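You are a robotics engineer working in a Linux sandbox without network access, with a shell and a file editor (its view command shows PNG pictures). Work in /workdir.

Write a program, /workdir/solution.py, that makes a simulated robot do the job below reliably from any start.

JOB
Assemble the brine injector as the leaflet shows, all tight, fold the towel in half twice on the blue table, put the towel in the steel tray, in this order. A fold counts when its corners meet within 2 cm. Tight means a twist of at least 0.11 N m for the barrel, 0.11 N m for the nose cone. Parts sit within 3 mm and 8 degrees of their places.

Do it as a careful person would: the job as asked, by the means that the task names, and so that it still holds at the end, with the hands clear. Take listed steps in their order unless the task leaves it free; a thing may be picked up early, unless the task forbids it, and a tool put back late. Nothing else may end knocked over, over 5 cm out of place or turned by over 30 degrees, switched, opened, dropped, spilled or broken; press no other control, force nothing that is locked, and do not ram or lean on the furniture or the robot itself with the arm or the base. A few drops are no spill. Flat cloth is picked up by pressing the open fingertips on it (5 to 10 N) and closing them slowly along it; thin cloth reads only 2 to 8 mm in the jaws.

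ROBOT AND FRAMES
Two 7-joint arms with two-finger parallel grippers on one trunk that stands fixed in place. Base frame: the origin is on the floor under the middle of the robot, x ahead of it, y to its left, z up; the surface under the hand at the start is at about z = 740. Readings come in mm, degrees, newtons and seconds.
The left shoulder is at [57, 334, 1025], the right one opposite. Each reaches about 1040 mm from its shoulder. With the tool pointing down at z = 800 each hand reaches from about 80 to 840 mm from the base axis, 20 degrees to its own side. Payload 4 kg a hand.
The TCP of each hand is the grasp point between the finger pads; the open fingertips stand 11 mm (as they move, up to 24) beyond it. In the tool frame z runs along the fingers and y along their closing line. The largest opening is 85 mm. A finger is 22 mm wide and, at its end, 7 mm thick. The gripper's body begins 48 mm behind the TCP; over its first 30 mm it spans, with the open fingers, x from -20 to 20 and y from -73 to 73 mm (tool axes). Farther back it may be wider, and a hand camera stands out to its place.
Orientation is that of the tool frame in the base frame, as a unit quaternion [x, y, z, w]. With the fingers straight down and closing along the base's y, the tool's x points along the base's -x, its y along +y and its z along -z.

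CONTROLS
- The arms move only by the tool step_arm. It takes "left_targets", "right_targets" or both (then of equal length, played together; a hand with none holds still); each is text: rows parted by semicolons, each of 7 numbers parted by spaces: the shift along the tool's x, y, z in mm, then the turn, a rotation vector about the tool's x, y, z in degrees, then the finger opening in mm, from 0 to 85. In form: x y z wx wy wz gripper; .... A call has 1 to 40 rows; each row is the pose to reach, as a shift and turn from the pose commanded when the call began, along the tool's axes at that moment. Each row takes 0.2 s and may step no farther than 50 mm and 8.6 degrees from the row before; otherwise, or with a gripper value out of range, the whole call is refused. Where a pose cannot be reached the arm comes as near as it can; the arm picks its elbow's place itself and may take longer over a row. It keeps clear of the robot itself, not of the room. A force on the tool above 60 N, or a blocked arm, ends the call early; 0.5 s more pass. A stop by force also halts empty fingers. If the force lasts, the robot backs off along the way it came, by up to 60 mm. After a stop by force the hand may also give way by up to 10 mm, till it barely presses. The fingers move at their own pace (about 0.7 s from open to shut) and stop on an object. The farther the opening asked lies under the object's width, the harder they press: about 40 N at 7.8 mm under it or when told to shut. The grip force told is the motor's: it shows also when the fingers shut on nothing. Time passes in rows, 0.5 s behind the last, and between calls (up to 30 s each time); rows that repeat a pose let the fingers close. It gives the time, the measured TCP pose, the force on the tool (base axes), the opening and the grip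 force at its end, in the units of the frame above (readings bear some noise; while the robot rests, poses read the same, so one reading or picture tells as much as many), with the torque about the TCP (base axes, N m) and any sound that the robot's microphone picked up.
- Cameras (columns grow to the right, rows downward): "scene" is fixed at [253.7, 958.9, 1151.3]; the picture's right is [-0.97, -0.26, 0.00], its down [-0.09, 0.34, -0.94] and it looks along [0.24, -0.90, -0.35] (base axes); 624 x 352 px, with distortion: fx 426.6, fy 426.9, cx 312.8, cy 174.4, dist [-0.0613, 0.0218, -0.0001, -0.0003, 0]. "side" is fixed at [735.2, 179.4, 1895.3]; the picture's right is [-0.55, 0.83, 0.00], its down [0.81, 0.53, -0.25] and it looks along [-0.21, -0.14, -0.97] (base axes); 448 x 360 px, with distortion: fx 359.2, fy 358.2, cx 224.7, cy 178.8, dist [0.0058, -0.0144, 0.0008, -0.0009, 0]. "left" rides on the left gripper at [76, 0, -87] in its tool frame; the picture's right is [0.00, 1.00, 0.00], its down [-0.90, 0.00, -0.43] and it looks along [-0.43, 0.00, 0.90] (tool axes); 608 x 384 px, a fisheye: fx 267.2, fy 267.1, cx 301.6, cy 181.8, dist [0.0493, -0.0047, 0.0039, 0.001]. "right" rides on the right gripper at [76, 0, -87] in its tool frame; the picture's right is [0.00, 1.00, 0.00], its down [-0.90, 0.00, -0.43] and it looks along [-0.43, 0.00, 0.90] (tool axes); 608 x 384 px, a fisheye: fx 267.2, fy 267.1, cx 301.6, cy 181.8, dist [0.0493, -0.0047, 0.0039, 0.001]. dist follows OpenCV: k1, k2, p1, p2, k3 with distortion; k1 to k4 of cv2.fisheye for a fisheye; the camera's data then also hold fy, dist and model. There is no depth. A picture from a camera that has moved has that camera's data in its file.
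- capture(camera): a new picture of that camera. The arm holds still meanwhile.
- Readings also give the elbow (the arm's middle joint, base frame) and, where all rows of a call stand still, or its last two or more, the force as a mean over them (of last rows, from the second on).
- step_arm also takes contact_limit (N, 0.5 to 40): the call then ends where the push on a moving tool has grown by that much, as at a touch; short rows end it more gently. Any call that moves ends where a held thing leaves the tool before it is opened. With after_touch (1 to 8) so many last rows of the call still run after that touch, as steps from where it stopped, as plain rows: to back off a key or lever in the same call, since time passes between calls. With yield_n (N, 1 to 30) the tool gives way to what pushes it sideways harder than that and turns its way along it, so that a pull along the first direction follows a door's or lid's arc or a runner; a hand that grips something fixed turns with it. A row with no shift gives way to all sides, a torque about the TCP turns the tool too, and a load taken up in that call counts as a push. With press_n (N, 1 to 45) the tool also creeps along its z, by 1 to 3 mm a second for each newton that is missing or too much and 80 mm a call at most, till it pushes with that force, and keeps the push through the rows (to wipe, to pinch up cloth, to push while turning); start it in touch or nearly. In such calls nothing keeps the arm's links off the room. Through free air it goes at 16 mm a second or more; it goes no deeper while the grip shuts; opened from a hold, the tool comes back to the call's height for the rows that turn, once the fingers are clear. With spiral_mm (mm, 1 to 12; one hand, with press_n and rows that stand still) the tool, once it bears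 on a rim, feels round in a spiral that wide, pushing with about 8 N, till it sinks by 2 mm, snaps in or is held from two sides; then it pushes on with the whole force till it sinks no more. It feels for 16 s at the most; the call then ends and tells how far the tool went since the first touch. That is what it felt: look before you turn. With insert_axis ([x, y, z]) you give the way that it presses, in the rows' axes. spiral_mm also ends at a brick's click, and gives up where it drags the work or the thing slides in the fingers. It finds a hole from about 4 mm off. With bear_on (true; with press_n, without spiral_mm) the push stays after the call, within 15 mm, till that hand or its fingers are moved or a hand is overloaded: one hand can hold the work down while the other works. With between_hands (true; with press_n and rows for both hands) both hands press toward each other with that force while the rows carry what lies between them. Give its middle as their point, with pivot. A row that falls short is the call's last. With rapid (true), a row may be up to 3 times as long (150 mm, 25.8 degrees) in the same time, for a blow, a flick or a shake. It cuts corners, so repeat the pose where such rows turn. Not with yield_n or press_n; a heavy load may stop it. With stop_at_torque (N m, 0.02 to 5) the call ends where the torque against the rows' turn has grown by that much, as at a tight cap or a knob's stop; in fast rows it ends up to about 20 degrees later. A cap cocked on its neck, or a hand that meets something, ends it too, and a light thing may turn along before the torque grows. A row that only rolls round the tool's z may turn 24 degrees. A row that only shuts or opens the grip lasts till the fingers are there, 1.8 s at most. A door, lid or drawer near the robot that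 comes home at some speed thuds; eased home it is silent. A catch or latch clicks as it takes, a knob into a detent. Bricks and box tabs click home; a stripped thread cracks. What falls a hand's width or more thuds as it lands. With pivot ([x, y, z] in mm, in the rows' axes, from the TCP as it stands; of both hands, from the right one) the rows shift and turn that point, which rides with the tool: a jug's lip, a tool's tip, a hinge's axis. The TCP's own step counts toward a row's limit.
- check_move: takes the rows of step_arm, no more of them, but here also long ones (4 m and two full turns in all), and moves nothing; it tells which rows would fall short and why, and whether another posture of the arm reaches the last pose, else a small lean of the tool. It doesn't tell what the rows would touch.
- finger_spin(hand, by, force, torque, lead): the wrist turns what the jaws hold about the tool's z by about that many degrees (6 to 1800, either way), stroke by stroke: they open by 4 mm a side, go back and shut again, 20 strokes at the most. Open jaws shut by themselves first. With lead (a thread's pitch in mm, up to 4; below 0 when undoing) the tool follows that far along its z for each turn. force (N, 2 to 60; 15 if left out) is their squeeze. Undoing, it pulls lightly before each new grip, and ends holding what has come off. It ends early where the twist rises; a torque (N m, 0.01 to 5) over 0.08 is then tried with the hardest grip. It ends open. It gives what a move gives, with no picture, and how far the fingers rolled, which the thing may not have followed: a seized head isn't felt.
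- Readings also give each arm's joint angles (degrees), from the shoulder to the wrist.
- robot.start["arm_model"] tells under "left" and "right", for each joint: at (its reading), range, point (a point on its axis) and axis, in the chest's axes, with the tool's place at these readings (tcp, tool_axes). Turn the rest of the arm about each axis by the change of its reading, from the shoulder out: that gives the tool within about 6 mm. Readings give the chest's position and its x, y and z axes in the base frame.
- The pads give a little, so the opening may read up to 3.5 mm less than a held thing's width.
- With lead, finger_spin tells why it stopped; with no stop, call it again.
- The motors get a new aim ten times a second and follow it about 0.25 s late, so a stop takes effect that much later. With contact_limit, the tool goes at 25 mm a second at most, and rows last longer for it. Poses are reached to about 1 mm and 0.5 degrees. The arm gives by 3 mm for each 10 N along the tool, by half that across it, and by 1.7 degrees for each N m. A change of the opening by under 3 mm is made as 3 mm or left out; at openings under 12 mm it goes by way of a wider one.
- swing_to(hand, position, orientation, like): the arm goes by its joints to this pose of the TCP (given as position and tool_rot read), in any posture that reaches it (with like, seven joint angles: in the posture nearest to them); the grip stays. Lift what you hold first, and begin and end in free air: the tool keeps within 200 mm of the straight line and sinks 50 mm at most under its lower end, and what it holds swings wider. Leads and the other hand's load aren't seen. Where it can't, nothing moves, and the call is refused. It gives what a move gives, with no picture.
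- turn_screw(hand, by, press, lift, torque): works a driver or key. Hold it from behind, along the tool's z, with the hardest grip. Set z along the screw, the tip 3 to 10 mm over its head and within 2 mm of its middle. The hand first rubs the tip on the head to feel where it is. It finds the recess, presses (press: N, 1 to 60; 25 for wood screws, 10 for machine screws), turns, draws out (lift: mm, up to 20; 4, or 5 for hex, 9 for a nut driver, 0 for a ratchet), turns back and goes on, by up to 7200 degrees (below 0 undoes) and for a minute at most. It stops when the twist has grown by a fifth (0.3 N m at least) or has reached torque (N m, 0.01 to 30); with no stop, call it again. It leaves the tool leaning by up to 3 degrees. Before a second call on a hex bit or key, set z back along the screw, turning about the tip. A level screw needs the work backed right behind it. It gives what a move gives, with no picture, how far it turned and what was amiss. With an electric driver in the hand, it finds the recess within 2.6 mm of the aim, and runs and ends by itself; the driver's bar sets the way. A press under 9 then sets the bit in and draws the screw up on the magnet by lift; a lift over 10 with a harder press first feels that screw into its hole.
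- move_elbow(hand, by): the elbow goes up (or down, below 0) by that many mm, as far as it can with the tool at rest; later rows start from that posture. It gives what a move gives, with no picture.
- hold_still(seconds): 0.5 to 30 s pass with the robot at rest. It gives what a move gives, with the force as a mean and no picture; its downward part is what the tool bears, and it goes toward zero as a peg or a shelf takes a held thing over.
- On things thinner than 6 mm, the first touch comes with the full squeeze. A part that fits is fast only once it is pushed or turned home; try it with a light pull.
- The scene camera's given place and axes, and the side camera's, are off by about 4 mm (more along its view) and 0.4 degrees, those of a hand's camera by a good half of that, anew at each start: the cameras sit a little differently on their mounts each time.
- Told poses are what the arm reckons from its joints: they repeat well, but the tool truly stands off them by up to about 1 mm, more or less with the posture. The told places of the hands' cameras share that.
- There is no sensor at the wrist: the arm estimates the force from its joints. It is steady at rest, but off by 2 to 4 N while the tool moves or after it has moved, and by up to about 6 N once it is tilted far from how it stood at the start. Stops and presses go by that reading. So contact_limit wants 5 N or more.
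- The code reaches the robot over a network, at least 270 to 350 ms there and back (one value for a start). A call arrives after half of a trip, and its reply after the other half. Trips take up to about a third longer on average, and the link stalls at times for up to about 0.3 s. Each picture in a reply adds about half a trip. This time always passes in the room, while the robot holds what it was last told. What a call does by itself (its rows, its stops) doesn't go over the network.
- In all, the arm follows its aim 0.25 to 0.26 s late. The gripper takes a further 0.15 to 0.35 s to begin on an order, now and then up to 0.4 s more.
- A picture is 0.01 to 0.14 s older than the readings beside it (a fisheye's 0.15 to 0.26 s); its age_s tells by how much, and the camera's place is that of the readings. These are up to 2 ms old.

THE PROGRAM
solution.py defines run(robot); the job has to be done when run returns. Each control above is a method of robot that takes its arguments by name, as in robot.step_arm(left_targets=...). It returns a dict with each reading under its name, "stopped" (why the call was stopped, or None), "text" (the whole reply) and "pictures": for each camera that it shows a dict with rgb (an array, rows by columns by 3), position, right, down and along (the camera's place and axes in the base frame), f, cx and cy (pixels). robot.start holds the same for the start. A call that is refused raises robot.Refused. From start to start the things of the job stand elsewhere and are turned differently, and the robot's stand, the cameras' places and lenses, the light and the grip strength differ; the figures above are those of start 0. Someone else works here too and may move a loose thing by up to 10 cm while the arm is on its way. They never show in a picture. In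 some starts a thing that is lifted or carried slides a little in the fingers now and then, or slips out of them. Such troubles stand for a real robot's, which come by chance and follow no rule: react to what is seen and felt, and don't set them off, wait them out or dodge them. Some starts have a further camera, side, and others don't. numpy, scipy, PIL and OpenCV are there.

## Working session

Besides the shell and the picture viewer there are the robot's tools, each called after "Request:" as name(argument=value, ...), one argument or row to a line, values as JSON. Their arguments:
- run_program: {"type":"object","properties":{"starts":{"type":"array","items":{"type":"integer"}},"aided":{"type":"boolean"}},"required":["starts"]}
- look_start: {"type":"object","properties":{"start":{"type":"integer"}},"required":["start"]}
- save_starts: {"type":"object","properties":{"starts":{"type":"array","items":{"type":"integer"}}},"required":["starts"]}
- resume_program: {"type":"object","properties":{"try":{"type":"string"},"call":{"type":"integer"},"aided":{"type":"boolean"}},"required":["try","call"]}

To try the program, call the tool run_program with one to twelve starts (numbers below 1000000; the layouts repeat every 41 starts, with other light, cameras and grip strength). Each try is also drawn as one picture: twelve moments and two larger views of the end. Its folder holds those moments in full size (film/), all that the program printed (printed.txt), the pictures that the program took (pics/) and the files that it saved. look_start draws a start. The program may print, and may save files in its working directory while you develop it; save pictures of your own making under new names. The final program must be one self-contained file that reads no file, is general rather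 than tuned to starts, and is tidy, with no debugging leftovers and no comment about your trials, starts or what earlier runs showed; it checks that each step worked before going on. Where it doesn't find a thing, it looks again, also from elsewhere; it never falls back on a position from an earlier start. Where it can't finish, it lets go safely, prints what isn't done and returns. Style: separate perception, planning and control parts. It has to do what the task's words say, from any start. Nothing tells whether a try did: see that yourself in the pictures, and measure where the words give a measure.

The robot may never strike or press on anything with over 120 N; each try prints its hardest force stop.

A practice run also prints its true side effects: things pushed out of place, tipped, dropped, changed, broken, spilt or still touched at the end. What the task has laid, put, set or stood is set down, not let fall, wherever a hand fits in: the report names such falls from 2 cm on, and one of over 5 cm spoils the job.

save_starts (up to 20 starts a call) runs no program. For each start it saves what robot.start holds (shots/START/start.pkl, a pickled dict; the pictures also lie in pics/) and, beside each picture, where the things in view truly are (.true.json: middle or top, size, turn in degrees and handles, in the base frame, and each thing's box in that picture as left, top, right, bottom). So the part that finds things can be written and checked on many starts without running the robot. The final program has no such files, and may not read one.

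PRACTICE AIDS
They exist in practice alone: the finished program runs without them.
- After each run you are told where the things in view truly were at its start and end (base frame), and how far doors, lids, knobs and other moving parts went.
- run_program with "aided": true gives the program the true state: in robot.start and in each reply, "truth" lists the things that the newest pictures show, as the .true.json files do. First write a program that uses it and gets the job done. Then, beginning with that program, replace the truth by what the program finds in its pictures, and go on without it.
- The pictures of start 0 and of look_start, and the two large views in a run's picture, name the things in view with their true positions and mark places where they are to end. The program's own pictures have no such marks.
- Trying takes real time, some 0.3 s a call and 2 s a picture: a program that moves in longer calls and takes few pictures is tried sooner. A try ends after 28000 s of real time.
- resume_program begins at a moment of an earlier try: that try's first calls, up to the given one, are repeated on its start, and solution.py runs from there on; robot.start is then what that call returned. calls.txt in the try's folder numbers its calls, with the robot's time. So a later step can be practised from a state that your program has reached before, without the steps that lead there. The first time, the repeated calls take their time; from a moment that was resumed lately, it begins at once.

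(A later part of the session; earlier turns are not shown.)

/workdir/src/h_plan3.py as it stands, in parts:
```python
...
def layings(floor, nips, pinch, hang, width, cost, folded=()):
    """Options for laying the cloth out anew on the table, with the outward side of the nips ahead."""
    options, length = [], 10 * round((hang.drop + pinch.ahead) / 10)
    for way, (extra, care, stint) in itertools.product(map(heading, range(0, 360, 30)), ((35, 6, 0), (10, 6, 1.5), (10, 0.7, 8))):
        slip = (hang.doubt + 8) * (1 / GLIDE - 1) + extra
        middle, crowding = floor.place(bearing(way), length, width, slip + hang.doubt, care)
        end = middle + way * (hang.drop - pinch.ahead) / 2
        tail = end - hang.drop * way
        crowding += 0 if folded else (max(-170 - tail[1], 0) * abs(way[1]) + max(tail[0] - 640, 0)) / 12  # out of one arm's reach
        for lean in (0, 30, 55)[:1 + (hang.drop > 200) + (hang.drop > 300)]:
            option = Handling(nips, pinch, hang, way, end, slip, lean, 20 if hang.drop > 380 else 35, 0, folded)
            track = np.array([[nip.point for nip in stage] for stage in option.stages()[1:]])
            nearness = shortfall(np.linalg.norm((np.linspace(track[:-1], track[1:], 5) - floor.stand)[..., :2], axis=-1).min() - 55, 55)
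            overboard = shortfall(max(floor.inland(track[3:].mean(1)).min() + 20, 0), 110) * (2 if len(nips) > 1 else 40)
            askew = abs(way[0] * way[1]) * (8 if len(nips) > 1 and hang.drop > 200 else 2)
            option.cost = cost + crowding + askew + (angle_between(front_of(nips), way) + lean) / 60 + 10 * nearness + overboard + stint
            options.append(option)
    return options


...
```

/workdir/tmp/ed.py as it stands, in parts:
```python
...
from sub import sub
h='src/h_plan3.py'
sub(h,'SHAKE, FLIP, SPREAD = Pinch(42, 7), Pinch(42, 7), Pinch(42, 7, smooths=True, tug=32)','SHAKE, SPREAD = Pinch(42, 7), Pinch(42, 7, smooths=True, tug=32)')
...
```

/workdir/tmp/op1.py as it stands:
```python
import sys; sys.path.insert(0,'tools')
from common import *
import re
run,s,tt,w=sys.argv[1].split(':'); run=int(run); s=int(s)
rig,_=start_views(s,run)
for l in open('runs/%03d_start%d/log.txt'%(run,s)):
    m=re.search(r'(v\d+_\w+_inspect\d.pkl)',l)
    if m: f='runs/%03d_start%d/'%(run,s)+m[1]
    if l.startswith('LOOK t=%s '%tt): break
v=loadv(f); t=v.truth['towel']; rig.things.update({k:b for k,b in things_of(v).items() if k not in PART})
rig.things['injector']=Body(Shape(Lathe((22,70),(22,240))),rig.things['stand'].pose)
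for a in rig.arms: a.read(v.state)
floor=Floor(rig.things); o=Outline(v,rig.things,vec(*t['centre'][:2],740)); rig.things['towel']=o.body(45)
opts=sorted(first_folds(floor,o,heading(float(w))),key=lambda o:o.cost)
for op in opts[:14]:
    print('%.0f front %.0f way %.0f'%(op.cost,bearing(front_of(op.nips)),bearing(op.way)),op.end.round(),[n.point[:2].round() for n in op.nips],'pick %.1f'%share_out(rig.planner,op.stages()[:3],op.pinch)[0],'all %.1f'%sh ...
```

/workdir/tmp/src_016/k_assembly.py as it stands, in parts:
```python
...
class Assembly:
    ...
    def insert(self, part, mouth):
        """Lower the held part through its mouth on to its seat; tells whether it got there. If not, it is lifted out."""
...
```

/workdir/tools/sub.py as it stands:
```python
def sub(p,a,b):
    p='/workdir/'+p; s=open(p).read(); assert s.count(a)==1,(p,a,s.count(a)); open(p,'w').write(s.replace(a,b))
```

```bash
cd /workdir && python - <<'E'
import sys; sys.path.insert(0,'tools')
from sub import sub
h='src/h_plan3.py'
sub(h,'(0, 30, 55)[:1 + (hang.drop > 200) + (hang.drop > 300)]','(0, 30, 55)[:2 + (hang.drop > 300)]')
E
sed -i "s/print('%.0f front %.0f way %.0f'%(op.cost,/print('%.0f lean %d front %.0f way %.0f'%(op.cost,op.lean,/; s/opts\[:14\]/opts[:8]/" tmp/op1.py; python tmp/op1.py 16:32:473:0;  tools/par.sh tmp/op.py 16:22 16:63 16:79 16:40 16:48 16:7 16:32 16:5 16:38 16:12 16:18 16:2 | grep -v 't=[23][0-9] '
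```

```text
-24 lean 0 front -179 way 180 [452. -80. 740.] [array([579.,  49.]), array([ 585., -208.])] pick 0.5 all inf
-24 lean 30 front -179 way 180 [452. -80. 740.] [array([579.,  49.]), array([ 585., -208.])] pick 0.5 all 0.6
-23 lean 0 front -179 way 180 [470. -80. 740.] [array([579.,  49.]), array([ 585., -208.])] pick 0.5 all inf
-23 lean 0 front -179 way 90 [551.   1. 740.] [array([579.,  49.]), array([ 585., -208.])] pick 0.5 all inf
-22 lean 30 front -179 way 180 [470. -80. 740.] [array([579.,  49.]), array([ 585., -208.])] pick 0.5 all 0.6
-22 lean 30 front -179 way 90 [551.   1. 740.] [array([579.,  49.]), array([ 585., -208.])] pick 0.5 all 5.9
-21 lean 0 front -179 way 90 [551. -11. 740.] [array([579.,  49.]), array([ 585., -208.])] pick 0.5 all inf
-21 lean 0 front -179 way 150 [467. -21. 740.] [array([579.,  49.]), array([ 585., -208.])] pick 0.5 all inf
22 t=109 a0.44 fold 99 hem 21 pair 28 one 53 -> 21 over224 front -38 way 0 lean 0 C39 D5 [0, 3] tail -1 cpu 3
22 t=163 a0.91 fold -23 hem 6 pair 25 one 53 -> -22 fold290 front 178 way 180 lean 30 C83 B106 [0, 0] tail 230 cpu 3
22 t=214 a0.96 fold -25 hem 12 pair 27 one 54 -> -24 fold290 front -180 way 180 lean 30 D117 A119 [0, 0] tail 230 cpu 1
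22 t=254 a0.94 fold -19 hem 1 pair 26 one 54 -> -18 fold290 front -179 way 180 lean 30 D110 A118 [0, 0] tail 230 cpu 1
22 t=353 a0.88 fold -1 hem -0 pair 26 one 54 -> -1 fold290 front -170 way 180 lean 30 C113 B49 [0, 0] tail 230 cpu 1
63 t=91 a0.49 fold 99 hem 7 pair 30 one 54 -> 7 over211 front 49 way 0 lean 0 B48 C39 [1, 2] tail 9 cpu 2
63 t=131 a0.48 fold 99 hem 37 pair 33 one 55 -> 33 pair front 45 way 0 lean 0 B36 C43 [1, 2] tail 13 cpu 2
63 t=193 a0.42 fold 99 hem 56 pair 40 one 59 -> 40 pair front 97 way 0 lean 0 C12 D37 [2, 2] tail 13 cpu 2
63 t=322 a0.48 fold 99 hem 30 pair 43 one 59 -> 44 over139 front 3 way 0 lean 0 A50 D92 [2, 1] tail 44 cpu 4
63 t=415 a0.41 fold 99 hem 14 pair 31 one 55 -> 14 over175 front 41 way 0 lean 0 B15 A31 [0, 2] tail -1 cpu 1
63 t=483 a0.38 fold 99 hem 38 pair 45 one 59 -> 45 pair front 91 way 0 lean 0 C47 D35 [2, 2] tail 13 cpu 5
79 t=77 a0.44 fold 99 hem 20 pair 28 one 51 -> 20 over103 front 48 way 0 lean 30 A69 C38 [2, 2] tail 15 cpu 3
79 t=111 a0.49 fold 99 hem 19 pair 29 one 51 -> 20 over103 front 43 way 0 lean 30 A70 C36 [2, 2] tail 15 cpu 2
79 t=140 a0.53 fold 99 hem 20 pair 29 one 51 -> 20 over103 front 36 way 0 lean 0 A77 C38 [1, 3] tail 15 cpu 2
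79 t=175 a0.60 fold 99 hem 9 pair 30 one 51 -> 9 over175 front 33 way 0 lean 0 B73 C36 [1, 2] tail 41 cpu 1
79 t=214 a0.64 fold 99 hem 4 pair 30 one 51 -> 4 over211 front 27 way 0 lean 0 B39 C36 [1, 2] tail 51 cpu 2
79 t=325 a0.94 fold -25 hem -2 pair 22 one 52 -> -24 fold290 front -179 way 180 lean 30 C116 B153 [0, 1] tail 278 cpu 1
79 t=375 a0.95 fold -25 hem -1 pair 26 one 52 -> -24 fold290 front -180 way 180 lean 30 D114 A114 [0, 1] tail 278 cpu 1
79 t=452 a0.96 fold -25 hem -2 pair 20 one 51 -> -24 fold290 front 179 way 180 lean 30 C114 B129 [0, 1] tail 278 cpu 1
79 t=495 a0.93 fold -18 hem -1 pair 22 one 51 -> -17 fold290 front 177 way 180 lean 30 C113 B124 [0, 1] tail 278 cpu 1
40 t=76 a0.56 fold 99 hem 8 pair 27 one 56 -> 8 over211 front 46 way 0 lean 0 B55 C38 [2, 1] tail 15 cpu 2
40 t=120 a0.60 fold 99 hem 6 pair 29 one 56 -> 6 over213 front 46 way 0 lean 0 B63 C37 [1, 1] tail 15 cpu 1
40 t=155 a0.60 fold 99 hem 3 pair 31 one 58 -> 3 over248 front 48 way 0 lean 0 B37 C38 [2, 1] tail 17 cpu 1
40 t=194 a0.60 fold 99 hem 3 pair 29 one 58 -> 3 over248 front 48 way 0 lean 0 B36 C33 [3, 0] tail 17 cpu 1
40 t=233 a0.60 fold 99 hem 3 pair 28 one 57 -> 17 over227 front -44 way 0 lean 0 C36 D84 [1, 1] tail 64 cpu 4
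40 t=335 a0.60 fold 99 hem 4 pair 28 one 57 -> 21 over188 front -42 way 0 lean 0 C35 D121 [1, 1] tail 43 cpu 1
40 t=420 a0.61 fold 99 hem 8 pair 38 one 63 -> 21 over227 front -49 way 0 lean 0 C57 D54 [1, 3] tail 64 cpu 1
40 t=473 a0.82 fold 99 hem -1 pair 25 one 57 -> -1 over249 front -0 way 0 lean 0 A37 D34 [0, 0] tail 17 cpu 1
48 t=97 a0.39 fold 99 hem 21 pair 29 one 54 -> 21 over215 front -39 way 0 lean 0 C38 D19 [2, 0] tail 11 cpu 2
48 t=162 a0.39 fold 99 hem 35 pair 46 one 60 -> 35 over139 front -94 way 0 lean 0 D82 C15 [7, 1] tail 5 cpu 3
48 t=286 a0.72 fold 99 hem 15 pair 30 one 55 -> 17 over175 front 85 way 0 lean 30 C44 B37 [1, 2] tail 11 cpu 3
48 t=389 a0.72 fold 99 hem 13 pair 29 one 55 -> 26 over149 front 1 way 0 lean 0 B37 A38 [3, 0] tail 27 cpu 6
48 t=468 a0.93 fold 99 hem 8 pair 33 one 57 -> 8 over215 front -0 way 0 lean 0 A33 D23 [2, 0] tail 15 cpu 1
7 t=80 a0.38 fold 99 hem 31 pair 29 one 54 -> 29 pair front -36 way 0 lean 0 C37 D30 [1, 0] tail 19 cpu 2
7 t=131 a0.39 fold 99 hem 99 pair 42 one 60 -> 42 pair front -43 way 0 lean 0 B12 D25 [1, 0] tail 19 cpu 1
7 t=165 a0.40 fold 99 hem 99 pair 42 one 60 -> 42 pair front -44 way 0 lean 0 B20 D32 [1, 1] tail 19 cpu 1
7 t=286 a0.24 fold 99 hem 99 pair 39 one 60 -> 39 pair front -38 way 0 lean 0 D20 B65 [3, 0] tail 19 cpu 1
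7 t=396 a0.34 fold 99 hem 23 pair 42 one 55 -> 42 pair front -20 way 0 lean 0 A34 B49 [1, 0] tail 19 cpu 8
7 t=437 a0.36 fold 99 hem 99 pair 42 one 54 -> 42 pair front -25 way 0 lean 0 A34 B44 [1, 0] tail 19 cpu 1
7 t=489 a0.63 fold 99 hem 24 pair 43 one 60 -> 24 over188 front -9 way 0 lean 0 D41 C64 [1, 0] tail 37 cpu 1
32 t=79 a0.41 fold 99 hem 23 pair 27 one 55 -> 23 over103 front 60 way 0 lean 0 A59 A40 [0, 5] tail 9 cpu 2
32 t=126 a0.75 fold 99 hem 10 pair 30 one 56 -> 10 over267 front -13 way 0 lean 0 B38 A10 [1, 1] tail 87 cpu 2
32 t=177 a0.85 fold 99 hem 8 pair 29 one 55 -> 8 over212 front 91 way 0 lean 0 C38 B37 [0, 2] tail 15 cpu 1
32 t=258 a0.86 fold 99 hem 9 pair 25 one 56 -> 11 hem309 front -179 way 180 lean 30 A35 B36 [0, 1] tail 306 cpu 2
32 t=343 a1.02 fold -21 hem 2 pair 24 one 56 -> -20 fold290 front 86 way 90 lean 30 D178 B169 [0, 2] tail 170 cpu 1
32 t=423 a0.98 fold -12 hem 2 pair 25 one 55 -> -12 fold290 front 83 way 90 lean 30 D176 B159 [1, 2] tail 170 cpu 1
32 t=473 a0.97 fold -24 hem 3 pair 25 one 57 -> -24 fold290 front -179 way 180 lean 30 D118 A116 [0, 0] tail 230 cpu 1
38 t=83 a0.45 fold 99 hem 18 pair 23 one 51 -> 21 over103 front 44 way 0 lean 30 B44 A28 [2, 2] tail 15 cpu 4
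38 t=131 a0.66 fold 99 hem 18 pair 32 one 51 -> 18 over103 front 18 way 0 lean 0 A32 D38 [1, 3] tail 15 cpu 2
38 t=188 a0.43 fold 99 hem 18 pair 35 one 54 -> 18 over139 front -35 way 0 lean 0 A34 D56 [1, 2] tail 29 cpu 2
38 t=254 a0.43 fold 99 hem 17 pair 29 one 51 -> 17 over139 front -37 way 0 lean 0 A32 D45 [0, 2] tail 29 cpu 2
38 t=347 a0.91 fold -17 hem -1 pair 20 one 50 -> -16 fold290 front -178 way 180 lean 30 D101 A85 [0, 1] tail 260 cpu 2
5 t=78 a0.39 fold 99 hem 27 pair 35 one 59 -> 27 over103 front 55 way 0 lean 30 A65 C36 [2, 2] tail 21 cpu 3
5 t=124 a0.75 fold 99 hem 2 pair 33 one 59 -> 2 over248 front 10 way 0 lean 30 A34 D33 [1, 1] tail 59 cpu 2
5 t=171 a0.70 fold 99 hem 1 pair 28 one 57 -> 1 over248 front 179 way 180 lean 30 C34 B37 [1, 5] tail 335 cpu 2
5 t=259 a0.92 fold -9 hem 1 pair 28 one 57 -> -8 fold290 front -2 way 0 lean 30 B100 C116 [1, 0] tail 104 cpu 2
5 t=337 a0.89 fold 6 hem 0 pair 29 one 57 -> 7 fold290 front -3 way 0 lean 30 B105 C112 [2, 0] tail 104 cpu 3
5 t=414 a0.86 fold -10 hem 1 pair 30 one 58 -> -9 fold290 front -2 way 0 lean 30 B102 C107 [2, 0] tail 104 cpu 2
5 t=485 a0.77 fold 99 hem 15 pair 40 one 60 -> 15 over269 front 1 way 0 lean 0 B8 A24 [1, 0] tail 105 cpu 1
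18 t=79 a0.46 fold 99 hem 25 pair 25 one 51 -> 25 over183 front -37 way 0 lean 0 A23 D86 [0, 2] tail 4 cpu 3
18 t=140 a0.60 fold 99 hem 21 pair 32 one 55 -> 24 over141 front 84 way 0 lean 30 C13 B13 [2, 2] tail 5 cpu 3
12 t=100 a0.47 fold 99 hem 13 pair 20 one 49 -> 14 over175 front 29 way 0 lean 30 A54 C41 [2, 1] tail 95 cpu 3
12 t=153 a0.54 fold 99 hem 12 pair 25 one 49 -> 13 over175 front 35 way 0 lean 30 A62 C38 [2, 1] tail 95 cpu 2
12 t=198 a0.95 fold -24 hem -2 pair 21 one 49 -> -24 fold290 front -5 way 0 lean 0 B105 C172 [3, 1] tail 140 cpu 2
12 t=245 a0.98 fold -12 hem -2 pair 22 one 48 -> -12 fold290 front -6 way 0 lean 30 B124 D158 [2, 1] tail 140 cpu 1
12 t=300 a0.89 fold 15 hem 4 pair 34 one 50 -> 12 over213 front 175 way -150 lean 30 C33 B48 [1, 2] tail 362 cpu 5
2 t=78 a0.52 fold 99 hem 18 pair 44 one 55 -> 18 over227 front -40 way 0 lean 0 A33 B85 [2, 1] tail 10 cpu 2
2 t=122 a0.89 fold 99 hem 13 pair 39 one 54 -> 16 over305 front 2 way 0 lean 0 D36 C40 [1, 1] tail 18 cpu 3
```

```bash
cd /workdir; wc -l src/*; cat src/h_plan3.py
```

```text
   101 src/a_geom.py
    85 src/b_kin.py
   100 src/c_shapes.py
   114 src/c_things.py
   157 src/d_view.py
   183 src/e_fit.py
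   126 src/f_furniture.py
   253 src/g_parts.py
   207 src/g_towel.py
   286 src/h_plan.py
   310 src/h_plan2.py
   364 src/h_plan3.py
   216 src/i_control.py
   174 src/j_scout.py
   306 src/k_assembly.py
   172 src/l_towel.py
    19 src/m_job.py
  3173 total


# ---------------------------------------------------------------------------
# Planning: how to handle the towel
# ---------------------------------------------------------------------------

ASIDE = 18.0  # of a nip from the cloth's edge, across the closing line
GLIDE = 0.28  # the slope on which the hanging cloth is brought down, so that its end trails from the first touch
WIDEST = 315.0  # how far apart two corners are pulled at most
HOVER = 3.0  # of the fingertips over the table, before they are pressed on to smooth the cloth
OVERLAP = 4.0  # a fold is made this far behind the middle, as its upper half creeps back when it is laid


@dataclasses.dataclass
class Pinch:
    """How the fingertips gather the cloth, and how they let it go."""

    sweep: float  # the opening from which they close
    press: float
    creep: float = 0.0  # how far the hand goes outward meanwhile; at half the sweep, one finger stands still
    smooths: bool = False  # they open bearing on the cloth, the inner one standing still, and so undo the pinch
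    lean: float = 0.0  # of the hand at the end
    tug: float = 0.0  # they come down backwards, so that the hem falls outward, and then draw the cloth taut again by this much

    @property
    def taken_up(self):
        """How much cloth on each side of the middle gets between the fingers."""
        return self.sweep / 2 - 5

    @property
    def ahead(self):
        """How far the cloth will lie ahead of where it is let go."""
        return self.sweep + 8 if self.smooths else self.sweep / 2

    @property
    def stroke(self):
        """How far the hand goes outward while it lets go."""
        return self.smooths * self.sweep / 2 + self.tug


SHAKE, SPREAD = Pinch(42, 7), Pinch(42, 7, smooths=True, tug=32)
FOLDS, CARRY = (Pinch(42, 7), Pinch(80, 10, lean=20)), Pinch(80, 10, -40, smooths=True)


@dataclasses.dataclass
class Nip:
    """Where the fingertips hold the cloth. They close along the outward direction; the hand leans that way."""

    point: np.ndarray
    outward: np.ndarray
    lean: float = 0.0

    def tool(self, side, pitch):
        R = turn(np.cross(Z, self.outward), self.lean) @ down(bearing(self.outward) + 90 * side, pitch)
        return Pose(self.point - fingertip(0) * R[:, 2] + 11 * abs(math.sin(math.radians(pitch))) * Z, R)

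    def shifted(self, shift):
        return Nip(self.point + shift, self.outward)


def front_of(nips):
    return nips[0].outward if len(nips) == 1 else unit(np.cross(nips[1].point - nips[0].point, Z))


def abreast(middle, outward, span, lean=0.0, count=2):
    """Nips side by side, from the right to the left of the outward direction."""
    return [Nip(middle + k * span * np.cross(Z, outward), outward, lean) for k in ((-0.5, 0.5) if count == 2 else (0,))]


@dataclasses.dataclass
class Hang:
    """How the cloth hangs from its nips: their span, and its drop below them, give or take the doubt."""

    span: float
    drop: float
    doubt: float = 12.0
    slack: bool = False  # the span is a guess; the true one has to be felt
    neat: bool = True  # it hangs by a line of its weave, and so will lie flat

    @classmethod
    def by_corners(cls, span):
        return cls(span, float(np.interp(span, (150, 215, 275, WIDEST), (330, 305, 247, 245))), 22, neat=False)


@dataclasses.dataclass
class Handling:
    """Lifting the cloth by some nips till it hangs free, then drawing it out one way, and a little along the table, to an end."""

    nips: list
    pinch: Pinch
    hang: Hang
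    way: np.ndarray
    end: np.ndarray
    slip: float
    lean: float
    clearance: float
    cost: float = 0.0
    folded: tuple = ()  # if it makes a fold: the length of the spine, and the depth from there to the open edge

    def stages(self):
        """The nips over the cloth, on it, lifted, with it hanging, carried over, round the first touch, and at the end."""
        nips, way, (span, drop, doubt, slack, _) = self.nips, self.way, dataclasses.astuple(self.hang)
        outward, middle, gap = front_of(nips), np.mean([nip.point for nip in nips], axis=0), norm(nips[0].point - nips[-1].point)
        touch, glide = self.end - (drop + self.slip) * way + drop * Z, way / GLIDE - Z
        top, early = touch - doubt * glide, min(max(drop - 190, 0) / 220, 0.5)
        hanging = middle + early * (top - middle) * [1, 1, 0] + ((1 - early / 4) * drop + self.clearance) * Z
        later = [(top + max(self.clearance - doubt, 1) * Z, self.lean), (top, self.lean), (touch + (doubt + 8) * glide, self.lean)]
        if self.pinch.smooths:
            later += [(self.end - self.pinch.tug / 3 * way + 28 * Z, 0), (self.end - self.pinch.tug * way + HOVER * Z, 0)]
        else:
            later += [(self.end + 10 * Z, self.pinch.lean)]
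        return [[nip.shifted(70 * Z + unit(nip.point - middle) * max(90 - gap / 2, 0)) for nip in nips], nips,
                [nip.shifted(40 * Z + self.pinch.creep * nip.outward) for nip in nips],
                abreast(hanging, turn(Z, early * wrap(bearing(way) - bearing(outward))) @ outward,
                        np.clip(gap - 15, 140, 215) if slack else span, 0, len(nips)),
                *(abreast(point, way, span, lean, len(nips)) for point, lean in later)]


@dataclasses.dataclass
class Course:
    """One hand's share in handling the cloth: a pose for each stage, and one drawn back."""

    arm: Arm
    stance: tuple
    poses: list
    way: list  # the same in shorter steps, each with its joint angles and the room that the arm takes up
    joints: np.ndarray
    cost: float
    bulk: np.ndarray


def courses_for(planner, arm, nips, pinch, counts):
    """The ways in which one arm can take these nips, stage by stage."""
    courses, rise = [], level_under(nips[1].point, planner.things) - TABLE_Z
    nips = [nips[0], nips[1].shifted((rise + 6 * (rise > 0)) * Z), *nips[2:]]
    for side, pitch in itertools.product((1, -1), (0, 14, -14, 26)):
        poses = [nip.tool(side, pitch) for nip in nips]
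        poses.append(poses[-1].shifted(pinch.stroke * nips[-1].outward) @ Pose(-55 * Z))
        way = [poses[0], *through(poses, counts)]
        joints, strain = planner.posture(arm, way)
        if joints is None:
            continue
        parts = (pinch.sweep, way[:counts[0] + 1]), (20, way[counts[0]:]), (max(pinch.smooths * pinch.sweep, 32), way[-1:])
        balls = [placed_at(hand_balls(width), part) for width, part in parts]
        room = min(gaps(b, planner.obstacles("table", "towel"), 25).min() for b in balls)
        if room > 5:
            cost = strain + abs(pitch) / 14 + 4 * shortfall(room, 25) + np.abs(joints[0] - arm.joints).max() / 150
            courses.append(Course(arm, (side, pitch), poses, way, joints, cost, arm.bulk(way, joints, 20)))
    return courses


def share_out(planner, stages, pinch, bound=np.inf):
    """The cheapest way, if below the bound, for the arms to take the nips through these stages: its cost, and a course for each nip."""
    hands, best = list(zip(*stages)), None
    counts = [*paces([[nip.tool(1, 0) for nip in nips] for nips in hands], 60, 20), 1]
    for arms in itertools.permutations(planner.arms, len(hands)):
        for courses in itertools.product(*(courses_for(planner, *pair, pinch, counts) for pair in zip(arms, hands))):
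            cost = sum(course.cost for course in courses)
            if cost < bound and len(courses) == 2:
                room = apart(courses[0].bulk, courses[1].bulk).min()
                cost += 4 * shortfall(room, 45) if room > 20 else np.inf
            if cost < bound:
                best, bound = courses, cost
    return bound, best


def plan_handling(planner, options):
    """The cheapest of these handlings that the arms can do, and its courses."""
    best, least, patience, pickups = (None, None), np.inf, 10, {}
    for option in sorted(options, key=lambda option: option.cost):
        if id(option.nips) not in pickups:
            pickups[id(option.nips)] = share_out(planner, option.stages()[:3], option.pinch)[0]
        if option.cost >= least - 2 or not patience:
            break
        if option.cost + pickups[id(option.nips)] < least:
            patience -= least < np.inf
            cost, courses = share_out(planner, option.stages(), option.pinch, least - option.cost)
            if courses:
                best, least = (option, courses), option.cost + cost
    return best


class Floor:
    """How unwelcome the towel is at each spot of the table's front part: lying there, swept along, or with the hands at it."""

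    STEP = 6.0
    WEIGHTS = {"stand": (0, 7, 0, 20), "leaflet": (1, 1.5, 16, 22), "tray": (4, 0.6, 2, 12), "board": (1, 1, 1, 20)}  # and a margin

    def __init__(self, things):
        self.table, self.stand = things["table top"].pose, things["stand"].pose.p
        self.spots = np.stack(np.meshgrid(*(np.arange(*ends, self.STEP) for ends in ((-540, 300), (-600, 500))), [0], indexing="ij"), -1)[:, :, 0]
        self.brink = shortfall(np.maximum(self.inland(self.table @ self.spots) + 10, 0), 25)
        self.layers = np.multiply.outer((0, 0.2, 1), self.brink)
        for name, (*weights, margin) in self.WEIGHTS.items():
            corners = self.table.inverse() @ (things[name].pose @ things[name].shape.vertices) - self.spots[0, 0]
            free = cv2.fillConvexPoly(np.ones(self.brink.shape, np.uint8), cv2.convexHull(np.int32(corners[:, 1::-1] / self.STEP + 0.5)), 0)
            self.layers += np.multiply.outer(weights, shortfall(self.STEP * cv2.distanceTransform(free, cv2.DIST_L2, 5), margin))
        self.home = np.zeros(3)
        self.place = functools.cache(self.place)
        self.home = self.place(0, 300, 360, 0, 1, 0)[0]

    def inland(self, points):
        """How far behind the table's near edge some points are."""
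        return (self.table.inverse() @ points)[..., 0] + TABLE_TOP.vertices[:, 0].max()

    def place(self, yaw, length, width, slip, care, pull=1.0):
        """The middle of the best place for a rectangle that is drawn this way, the last of it along the table, and its cost."""
        offsets = lattice(*[np.arange(-60, 61) * self.STEP] * 2, [0]) @ self.table.R.T
        along, across = offsets @ heading(yaw), np.abs(offsets @ heading(yaw + 90)) < width / 2
        lying, swept, ahead = (across & (along < length / 2) & (along > length / 2 - depth) for depth in (length, length + slip, 40))
        layers = (self.layers[0] + care * self.brink, *self.layers[1:])
        cost = sum(cv2.filter2D(layer, -1, np.float64(weights.reshape(121, 121)), borderType=cv2.BORDER_REPLICATE)
                   for layer, weights in zip(layers, (lying, swept, ahead))) * self.STEP ** 2 / 2500
        spots = self.table @ self.spots
        cost += pull * (np.linalg.norm(spots - self.home, axis=-1) / 100) ** 2
        cost += (np.maximum(spots[..., 0] + offsets[swept, 0].max() - 700, 0) / 50) ** 2
        cost += (np.maximum(220 - spots[..., 0] - offsets[swept, 0].min(), 0) / 30) ** 2
        cost[(self.spots[..., 0] > -80) | (np.abs(self.spots[..., 1]) > 200)] = np.inf
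        best = np.unravel_index(cost.argmin(), cost.shape)
        return spots[best].copy(), float(cost[best])


def layings(floor, nips, pinch, hang, width, cost, folded=()):
    """Options for laying the cloth out anew on the table, with the outward side of the nips ahead."""
    options, length = [], 10 * round((hang.drop + pinch.ahead) / 10)
    for way, (extra, care, stint) in itertools.product(map(heading, range(0, 360, 30)), ((35, 6, 0), (10, 6, 1.5), (10, 0.7, 8))):
        slip = (hang.doubt + 8) * (1 / GLIDE - 1) + extra
        middle, crowding = floor.place(bearing(way), length, width, slip + hang.doubt, care)
        end = middle + way * (hang.drop - pinch.ahead) / 2
        tail = end - hang.drop * way
        crowding += 0 if folded else (max(-170 - tail[1], 0) * abs(way[1]) + max(tail[0] - 640, 0)) / 12  # out of one arm's reach
        for lean in (0, 30, 55)[:2 + (hang.drop > 300)]:
            option = Handling(nips, pinch, hang, way, end, slip, lean, 20 if hang.drop > 380 else 35, 0, folded)
            track = np.array([[nip.point for nip in stage] for stage in option.stages()[1:]])
            nearness = shortfall(np.linalg.norm((np.linspace(track[:-1], track[1:], 5) - floor.stand)[..., :2], axis=-1).min() - 55, 55)
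            overboard = shortfall(max(floor.inland(track[3:].mean(1)).min() + 20, 0), 110) * (2 if len(nips) > 1 else 40)
            askew = abs(way[0] * way[1]) * (8 if len(nips) > 1 and hang.drop > 200 else 2)
            option.cost = cost + crowding + askew + (angle_between(front_of(nips), way) + lean) / 60 + 10 * nearness + overboard + stint
            options.append(option)
    return options


def turned_round(nips):
    return [Nip(nip.point, -nip.outward) for nip in nips[::-1]]


def nips_on(weave, axis, across, ends):
    """Nips at the two ends of a line along an axis of the weave; their outward side is that of the higher places."""
    frames = [weave.frame(np.roll((along, across), axis)) for along in ends]
    nips = [Nip(vec(*frame[0, :2], TABLE_Z), unit(frame[2 - axis])) for frame in frames]
    return nips if np.cross(nips[1].point - nips[0].point, Z) @ nips[0].outward > 0 else nips[::-1]


def held_before(nip, last):
    return any(norm((nip.point - other.point)[:2]) < 60 for other in last)


def stretchings(floor, outline, last, toll):
    """Options for lifting the towel by a long line of its weave: at best a hem, and the one that trailed last.

    Mostly it is turned over, which leaves the held edge on top; a short hem falls open from there in the first fold."""
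    lines = []
    for weave, axis, end in itertools.product(outline.weaves, (0, 1), (0, 1)):
        size, hem_at = TOWEL if len(weave.cells) > 20 else np.roll(vec(*TOWEL[::-1]), axis), end * weave.last[1 - axis]
        doubled = outline.area < 0.6 * TOWEL.prod() and weave.last[axis] > 6 and weave.last[1 - axis] < 4
        for across, first, final in weave.strips(axis):
            inside, missing = abs(across - hem_at) - 0.5, STRIPES[axis] - 1 - (final - first)
            if final - first < 3 or inside >= weave.last[1 - axis] / 2:
                continue
            hem = min(weave.hems[1 - axis, end] * STRIPES[axis] / (final - first), 1) if inside <= doubled else 0
            fault = outline.fault(weave, np.roll(lattice((first - 0.5, final + 0.5), [hem_at + end - 0.5]), axis, 1))
            inset = (SPREAD.sweep / 2 + 7) / CELL[1 - axis]
            nips = nips_on(weave, axis, across + (2 * end - 1) * (1 - inset), (first + 0.08, final - 0.08))
            nips = nips if end else turned_round(nips)
            span = max(norm(nips[0].point - nips[1].point), (final - first - 0.18) * size[axis] / STRIPES[axis]) + 1
            drop = math.hypot(size[1 - axis] - (inside + inset) * CELL.min() - SPREAD.taken_up, ASIDE + missing * CELL[axis])
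            leading = 1 + (nips[0].outward @ last[0].outward if last else 0)
            doubt = leading * (1 if weave.last[1 - axis] == STRIPES[1 - axis] - 1 else 6) + 20 * (1 - hem) + min(fault, 20) / 3
            cost = toll + 4.5 * missing + (3 + 3 * doubled) * abs(inside - doubled) + doubt - 6 * axis
            lines.append((cost, axis == missing == 0, nips, Hang(span, min(drop, 400), 18), TOWEL[axis] + 10))
    return [option for cost, lengthwise, nips, *rest in sorted(lines, key=lambda line: line[0])[:3]
            for option in layings(floor, nips, SPREAD, *rest, cost + 10 * (not lengthwise))
            + layings(floor, turned_round(nips), SHAKE, *rest, cost + 10 * lengthwise)]


def nips_at_corner(trust, point, ways):
    """Where to take a corner. One that lies flat is pinched along its weave, as it would only shear on the bias."""
    point, inward = vec(*point[:2], TABLE_Z), unit(ways.sum(0))
    if trust < 0.6:
        return [Nip(point + 45 * inward, -inward)]
    normals = np.cross(Z, ways * [[1], [-1]])
    return [Nip(point + max(21 + 45 * ways[0] @ ways[1], 8) * hem + 31 * normal, -normal) for hem, normal in zip(ways, normals)]


def shakings_out(floor, outline, last, toll):
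    """Options for lifting the towel by two of its corners, or else by one.

    A corner may also lie hidden where the towel was held last, and at the point farthest from there."""
    found = outline.corners()[:5]
    found.append((0.55, *outline.farthest_from([nip.point for nip in last] or [found[0][1] if found else floor.home])))
    corners = [(corner[0], nip) for corner in found for nip in nips_at_corner(*corner)]
    options = [option for trust, nip in sorted(corners, key=lambda corner: -corner[0])[:4]
               for option in layings(floor, [nip], SHAKE, Hang(0, 390, 20, neat=False), 250,
                                     toll + 56 - 14 * trust + 6 * held_before(nip, last))]
    corners += [(0.65, nip) for nip in last if outline.value("cloth", nip.point[None, None]) > 0.5]
    pairs = []
    for (first_trust, first), (second_trust, second) in itertools.permutations(corners, 2):
        gap, front = norm(first.point - second.point), front_of([first, second])
        if 100 < gap < 430 and not (held_before(first, last) and held_before(second, last)):
            nips = [Nip(nip.point, nip.outward * (1 if nip.outward @ front > 0 else -1)) for nip in (first, second)]
            cost = 71 - 27 * (first_trust + second_trust) + np.clip(gap - 210, 0, 70) / 12 - 4 * (nips[0].outward + nips[1].outward) @ front
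            pairs.append((cost, nips))
    slack = dataclasses.replace(Hang.by_corners(215), slack=True)
    return options + [option for cost, nips in sorted(pairs, key=lambda pair: pair[0])[:8]
                      for option in layings(floor, nips, SHAKE, slack, 350, toll + cost)]


def halving(floor, nips, pinch, spine, depth, cost):
    """Options for folding the cloth along the line through two nips, by lifting it there and laying it down doubled."""
    return layings(floor, nips, pinch, Hang(norm(nips[0].point - nips[1].point), depth - pinch.taken_up), spine + 20, cost, (spine, depth))


def first_folds(floor, outline, drawn):
    """Options for the first fold, if the towel lies open. Its middle is found by counting stripes from a short hem.

    The hem by which it was last drawn may be turned in. That half has to go on top, where it can be checked afterwards."""
    options = []
    for weave, sense in itertools.product(outline.weaves[:1], (1, -1)):
        (length, width), start = weave.last, weave.last[0] * (sense < 0)
        trailed = sense * unit(weave.frame(weave.last / 2)[1]) @ drawn > 0.9
        if width == STRIPES[1] - 1 and length >= STRIPES[0] - 1 - 2 * trailed:
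            sides, rows = vec(-0.5, width + 0.5), np.abs(weave.cells[:, 0] - start)
            near, far = (outline.fault(weave, lattice(start + sense * vec(*places), sides)) for places in ((-0.5, 2, 4), (5, 6, 7)))
            cost = (5 * max(near - 6, 0) + 1.5 * max(far - 7, 0) + 8 * max(7 - length, 0) - 25
                    + 4 * max(5 * width - (rows < 5).sum() - 1, 0) + 2 * (2 * width - (np.abs(rows - 6) < 1).sum()) * (length > 6))
            nips = nips_on(weave, 1, start + sense * ((STRIPES[0] - 1) / 2 + OVERLAP / CELL[0]), sides + vec(ASIDE, -ASIDE) / CELL[1])
            options += halving(floor, turned_round(nips) if sense > 0 else nips, FOLDS[0], TOWEL[1], TOWEL[0] / 2, cost)
    return options


def nips_by_spine(outline, spine, span=0.0):
    """Nips behind that edge of the folded towel which faces this way, and how the cloth would hang from them."""
    pose, depth, _ = outline.rectangle(spine)
    middle = pose @ ((depth / 2 - CARRY.ahead + CARRY.sweep / 2) * X)
    return abreast(middle, pose.R[:, 0], span, 0, 1 + (span > 0)), Hang(span, depth - CARRY.ahead, 15)


def second_folds(floor, outline, spine, sizes):
    """Options for the second fold, halfway between the pairs of corners; the last resort is to lay the towel elsewhere by its spine."""
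    pose, (length, width) = outline.rectangle(spine)[0], sizes
    right, left = pose @ np.pad(outline.open_ends(pose).mean(0), ((0, 0), (0, 1)))
    across = unit(left - right)
    middle = (right + left) / 2 + np.cross(across, Z) * norm(pose.p - (right + left) / 2)
    nips, hang = nips_by_spine(outline, spine, length - 2 * ASIDE)
    return layings(floor, nips, CARRY, hang, length + 20, 25) + [option for outward in (across, -across) for option in halving(
        floor, abreast(middle - OVERLAP * outward, outward, width - 2 * ASIDE), FOLDS[1], width, length / 2, 0)]


def stowings(tray, outline, spine):
    """Options for drawing the folded towel into the tray by the spine of its last fold."""
    nips, hang = nips_by_spine(outline, spine)
    ways = [(sign * tray.pose.R[:, i], 3.0 * i) for i in (0, 1) for sign in (1, -1)]
    return [Handling(nips, CARRY, hang, way, tray.pose.p + (hang.drop - CARRY.ahead) / 2 * way + 9 * Z, 50, 0, 75,
                     cost + angle_between(nips[0].outward, way) / 60) for way, cost in ways]
```

```bash
cd /workdir; cat src/l_towel.py
```

```text
# ---------------------------------------------------------------------------
# Control: the towel
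# ---------------------------------------------------------------------------

class TowelWork:
    """Spreads, folds and stows the towel, all by one means: pinch it up, let it hang, and draw it out flat."""

    def __init__(self, rig, scout):
        self.rig, self.scout, self.floor = rig, scout, Floor(rig.things)
        self.spot, self.long = rig.things["towel"].pose.p, Y
        self.folds, self.spine, self.last, self.wary, self.setbacks, self.thickness = [], X, [], True, 0, 0.0
        self.habit = 0  # how many times in a row the towel was stretched, or, below 0, shaken out

    def run(self):
        for attempt in range(24):
            try:
                if self.advance(min(max(attempt - 6, 0) + 3 * self.setbacks, 8)):
                    return
            except Trouble as trouble:
                print(f"At the towel: {trouble}")
                self.setbacks += 1
                self.rig.let_go()
        raise Failure("the towel could not be folded and stowed")

    def advance(self, variety):
        """Look at the towel and do what it needs next; tells whether nothing was left to do."""
        things = self.rig.things
        if len(self.folds) == 2:
            self.scout.find_again("tray", find_tray)
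        outline = self.inspect()
        stowed = len(self.folds) == 2 and outline.share_in(things["tray"]) > 0.5
        if self.folds and not self.is_folded(outline, stowed):
            self.folds = []
        if len(self.folds) == 2 and outline.share_in(things["tray"]) > 0.97:
            return True
        if len(self.folds) == 2:
            options = stowings(things["tray"], outline, self.spine)
        elif self.folds:
            options = second_folds(self.floor, outline, self.spine, self.folds[0])
        else:
            options = (first_folds(self.floor, outline, self.spine * bool(self.last))
                       + stretchings(self.floor, outline, self.last, 5 * max(self.habit - 1, 0))
                       + shakings_out(self.floor, outline, self.last, 4 * max(-self.habit - 2, 0)))
        for option in options:
            option.cost += variety * self.rig.chance.random()
        done = self.handle(options, outline)
        if done and done.folded:
            self.folds.append(done.folded)
        if done:
            self.habit = 0 if self.folds else max(self.habit, 0) + 1 if done.hang.neat else min(self.habit, 0) - 1
        return False

    def is_folded(self, outline, stowed):
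        if stowed:
            return max(outline.rectangle(self.spine)[1:]) < max(self.folds[-1]) + 35
        return outline.fold_gap(self.spine, *self.folds[-1]) < 20

    def inspect(self):
        """The towel's outline, seen from above."""
        rig = self.rig
        for distance in (380 if self.folds else 460, 460, 500, 540):
            angles = lattice(range(0, 360, 15), (-10, 0, 10, -25))
            poses = [viewpoint(self.spot, distance, down(bearing(self.long) + 90 + yaw, pitch), 15) for yaw, pitch in angles]
            costs = np.abs(angles[:, 1] + 10) / 10 + np.abs(wrap(angles[:, 0], 90)) / 10 + np.abs(wrap(angles[:, 0], 180)) / 30
            rig.lead(rig.right, rig.choices(rig.right, poses, costs), 85, rig.aside(rig.left, self.spot))
            outline = Outline(rig.look(rig.right), rig.things, self.spot)
            rig.things["towel"] = outline.body(45) if outline.area else self.scout.hunt_towel()
            shift, self.spot = norm(rig.things["towel"].pose.p - self.spot), rig.things["towel"].pose.p
            if outline.area and (shift < 90 or outline.free.mean() > 0.95):
                return outline
        raise Trouble("the towel is not to be seen in full")

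    def handle(self, options, outline):
        """Carry out the best of these options; returns it if the cloth was held to the end."""
        rig = self.rig
        option, courses = self.approach(options)
        arms = [course.arm for course in courses]
        if self.wary and (outline.likeness_near(option.nips[-1].point, rig.look(arms[-1])) or 1) < 0.45:
            self.wary = False
            return None
        self.wary = True
        held = self.pinch(option, courses) and self.lay(option, courses)
        rig.follow({arm: [arm.pose @ Pose(-55 * Z)] for arm in arms}, step=12)
        self.setbacks = 0 if held else self.setbacks + 1
        if held:
            self.spine, self.spot = option.way, vec(*option.end[:2], TABLE_Z) - (option.hang.drop - option.pinch.ahead) / 2 * option.way
            self.long = self.spine if option.hang.drop > option.hang.span + 20 else np.cross(Z, self.spine)
            self.last = abreast(option.end + (option.pinch.ahead - 28) * option.way, option.way, option.hang.span, 0, len(arms))
        return option if held else None

    def approach(self, options):
        """Bring the hands over the nips of the best option whose whole course is in reach from there."""
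        rig = self.rig
        for _ in range(4):
            option, courses = plan_handling(rig.planner, options)
            if courses is None:
                break
            with contextlib.suppress(Blocked):
                if self.hover(courses, option.pinch.sweep) and rig.in_reach({c.arm: [(pose, 20) for pose in c.way] for c in courses}):
                    return option, courses
            options = [other for other in options if other.nips is not option.nips or other.way @ option.way < 0.99]
        raise Trouble("the hands can't get at the towel")

    def hover(self, courses, opening):
        rig, arms = self.rig, [course.arm for course in courses]
        if len(courses) == 2:
            return rig.travel_both({c.arm: (c.poses[0], c.joints[0]) for c in courses}, dict.fromkeys(arms, opening))
        stops, idle = list(zip(courses[0].way, courses[0].joints)), rig.other(arms[0])
        nearest = max((pose.p for pose in courses[0].way), key=lambda point: idle.kinematics.outward * point[1])
        rig.lead(arms[0], stops[:1], opening, rig.aside(idle, nearest), stops[::3])
        return True

    def pinch(self, option, courses):
        """Gather the cloth up between the fingers and lift it a little. If a layer stays behind, smooth it out again."""
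        rig, pinch = self.rig, option.pinch
        creeps = {course.arm: pinch.creep * nip.outward for course, nip in zip(courses, option.nips)}
        rig.follow({c.arm: [c.poses[1].shifted((fingertip(pinch.sweep) - 13) * Z)] for c in courses}, step=15, rest=0)
        for wait in (8, 2, 2):
            start = min(pinch.sweep, *(arm.width + 1 for arm in creeps))
            widths = [start] * wait + [*np.linspace(start, 0, round(start / 6) + 1), 0]
            if not rig.play({arm: [(arm.aim.shifted((start - width) / pinch.sweep * creep), width) for width in widths]
                             for arm, creep in creeps.items()}, press_n=pinch.press + 3 * min(self.setbacks, 2)):
                break
        pressed = {arm: arm.pose for arm in creeps}
        if self.draw(courses, slice(2, 3), 12):
            self.thickness = self.thickness if self.folds else min(arm.width for arm in creeps)
            return True
        rig.follow({arm: [pose.shifted(HOVER * Z)] for arm, pose in pressed.items()}, step=10, rest=0)
        self.smooth({arm: -creep for arm, creep in creeps.items()}, pinch.sweep)
        return False

    def smooth(self, shifts, sweep):
        """Set the fingertips down on the cloth and open them along it, while each hand makes its shift."""
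        widths = [0] * 6 + list(np.linspace(0, sweep, round(sweep / 5) + 1))
        self.rig.play({arm: [(arm.aim.shifted((fingertip(width) - fingertip(0) - HOVER + 1) * Z + width / sweep * shift), width)
                             for width in widths] for arm, shift in shifts.items()}, press_n=5)

    def lay(self, option, courses):
        """Let the cloth hang, draw it out and open the fingers; tells whether they held it to the end."""
        rig, arms = self.rig, [course.arm for course in courses]
        held = not option.hang.slack or self.draw(courses, slice(3, 4), 25) and self.tauten(option, courses)
        held = held and self.draw(courses, slice(3, 5), 25) and self.draw(courses, slice(5, 8), 18)
        held = held and (not option.pinch.smooths or self.draw(courses, slice(8, -1), 9))
        if not held:
            self.last = []
            rig.follow({arm: [arm.pose.shifted(min(TABLE_Z + 45 - arm.pose.p[2], 0) * Z)] for arm in arms}, step=20, contact_limit=8)
        if held and option.pinch.smooths:
            self.smooth(dict.fromkeys(arms, option.pinch.stroke * option.way), option.pinch.sweep)
        else:
            rig.play({arm: [(arm.aim, width) for width in (16, 32)] for arm in arms})
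        return held

    def tauten(self, option, courses):
        """Move the hands apart till the cloth is taut between them, and fit the rest of their courses to that span."""
        def line():
            first, second = (course.arm.pose @ (fingertip(0) * Z) for course in courses)
            return second - first

        shift = (WIDEST - norm(line())) / 2 * unit(line() * [1, 1, 0])
        self.rig.follow({c.arm: [c.arm.aim.shifted(sign * shift)] for c, sign in zip(courses, (-1, 1))}, step=4, rest=0, contact_limit=6)
        option.hang = Hang.by_corners(norm(line()) - 6)
        for course, nips in zip(courses, zip(*option.stages())):
            course.poses[3:-1] = [nip.tool(*course.stance) for nip in nips[3:]]
        return min(course.arm.width for course in courses) > 0.9

    def draw(self, courses, stages, step):
        """Run through some stages; tells whether each hand got there with the cloth, and with more than one layer of a folded one."""
        self.rig.follow({course.arm: course.poses[stages] for course in courses}, step=step)
        arrived = all(norm(course.arm.pose.p - course.poses[stages][-1].p) < 22 for course in courses)
        return arrived and min(course.arm.width for course in courses) > (1.25 * self.thickness if self.folds else 0.9)
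```

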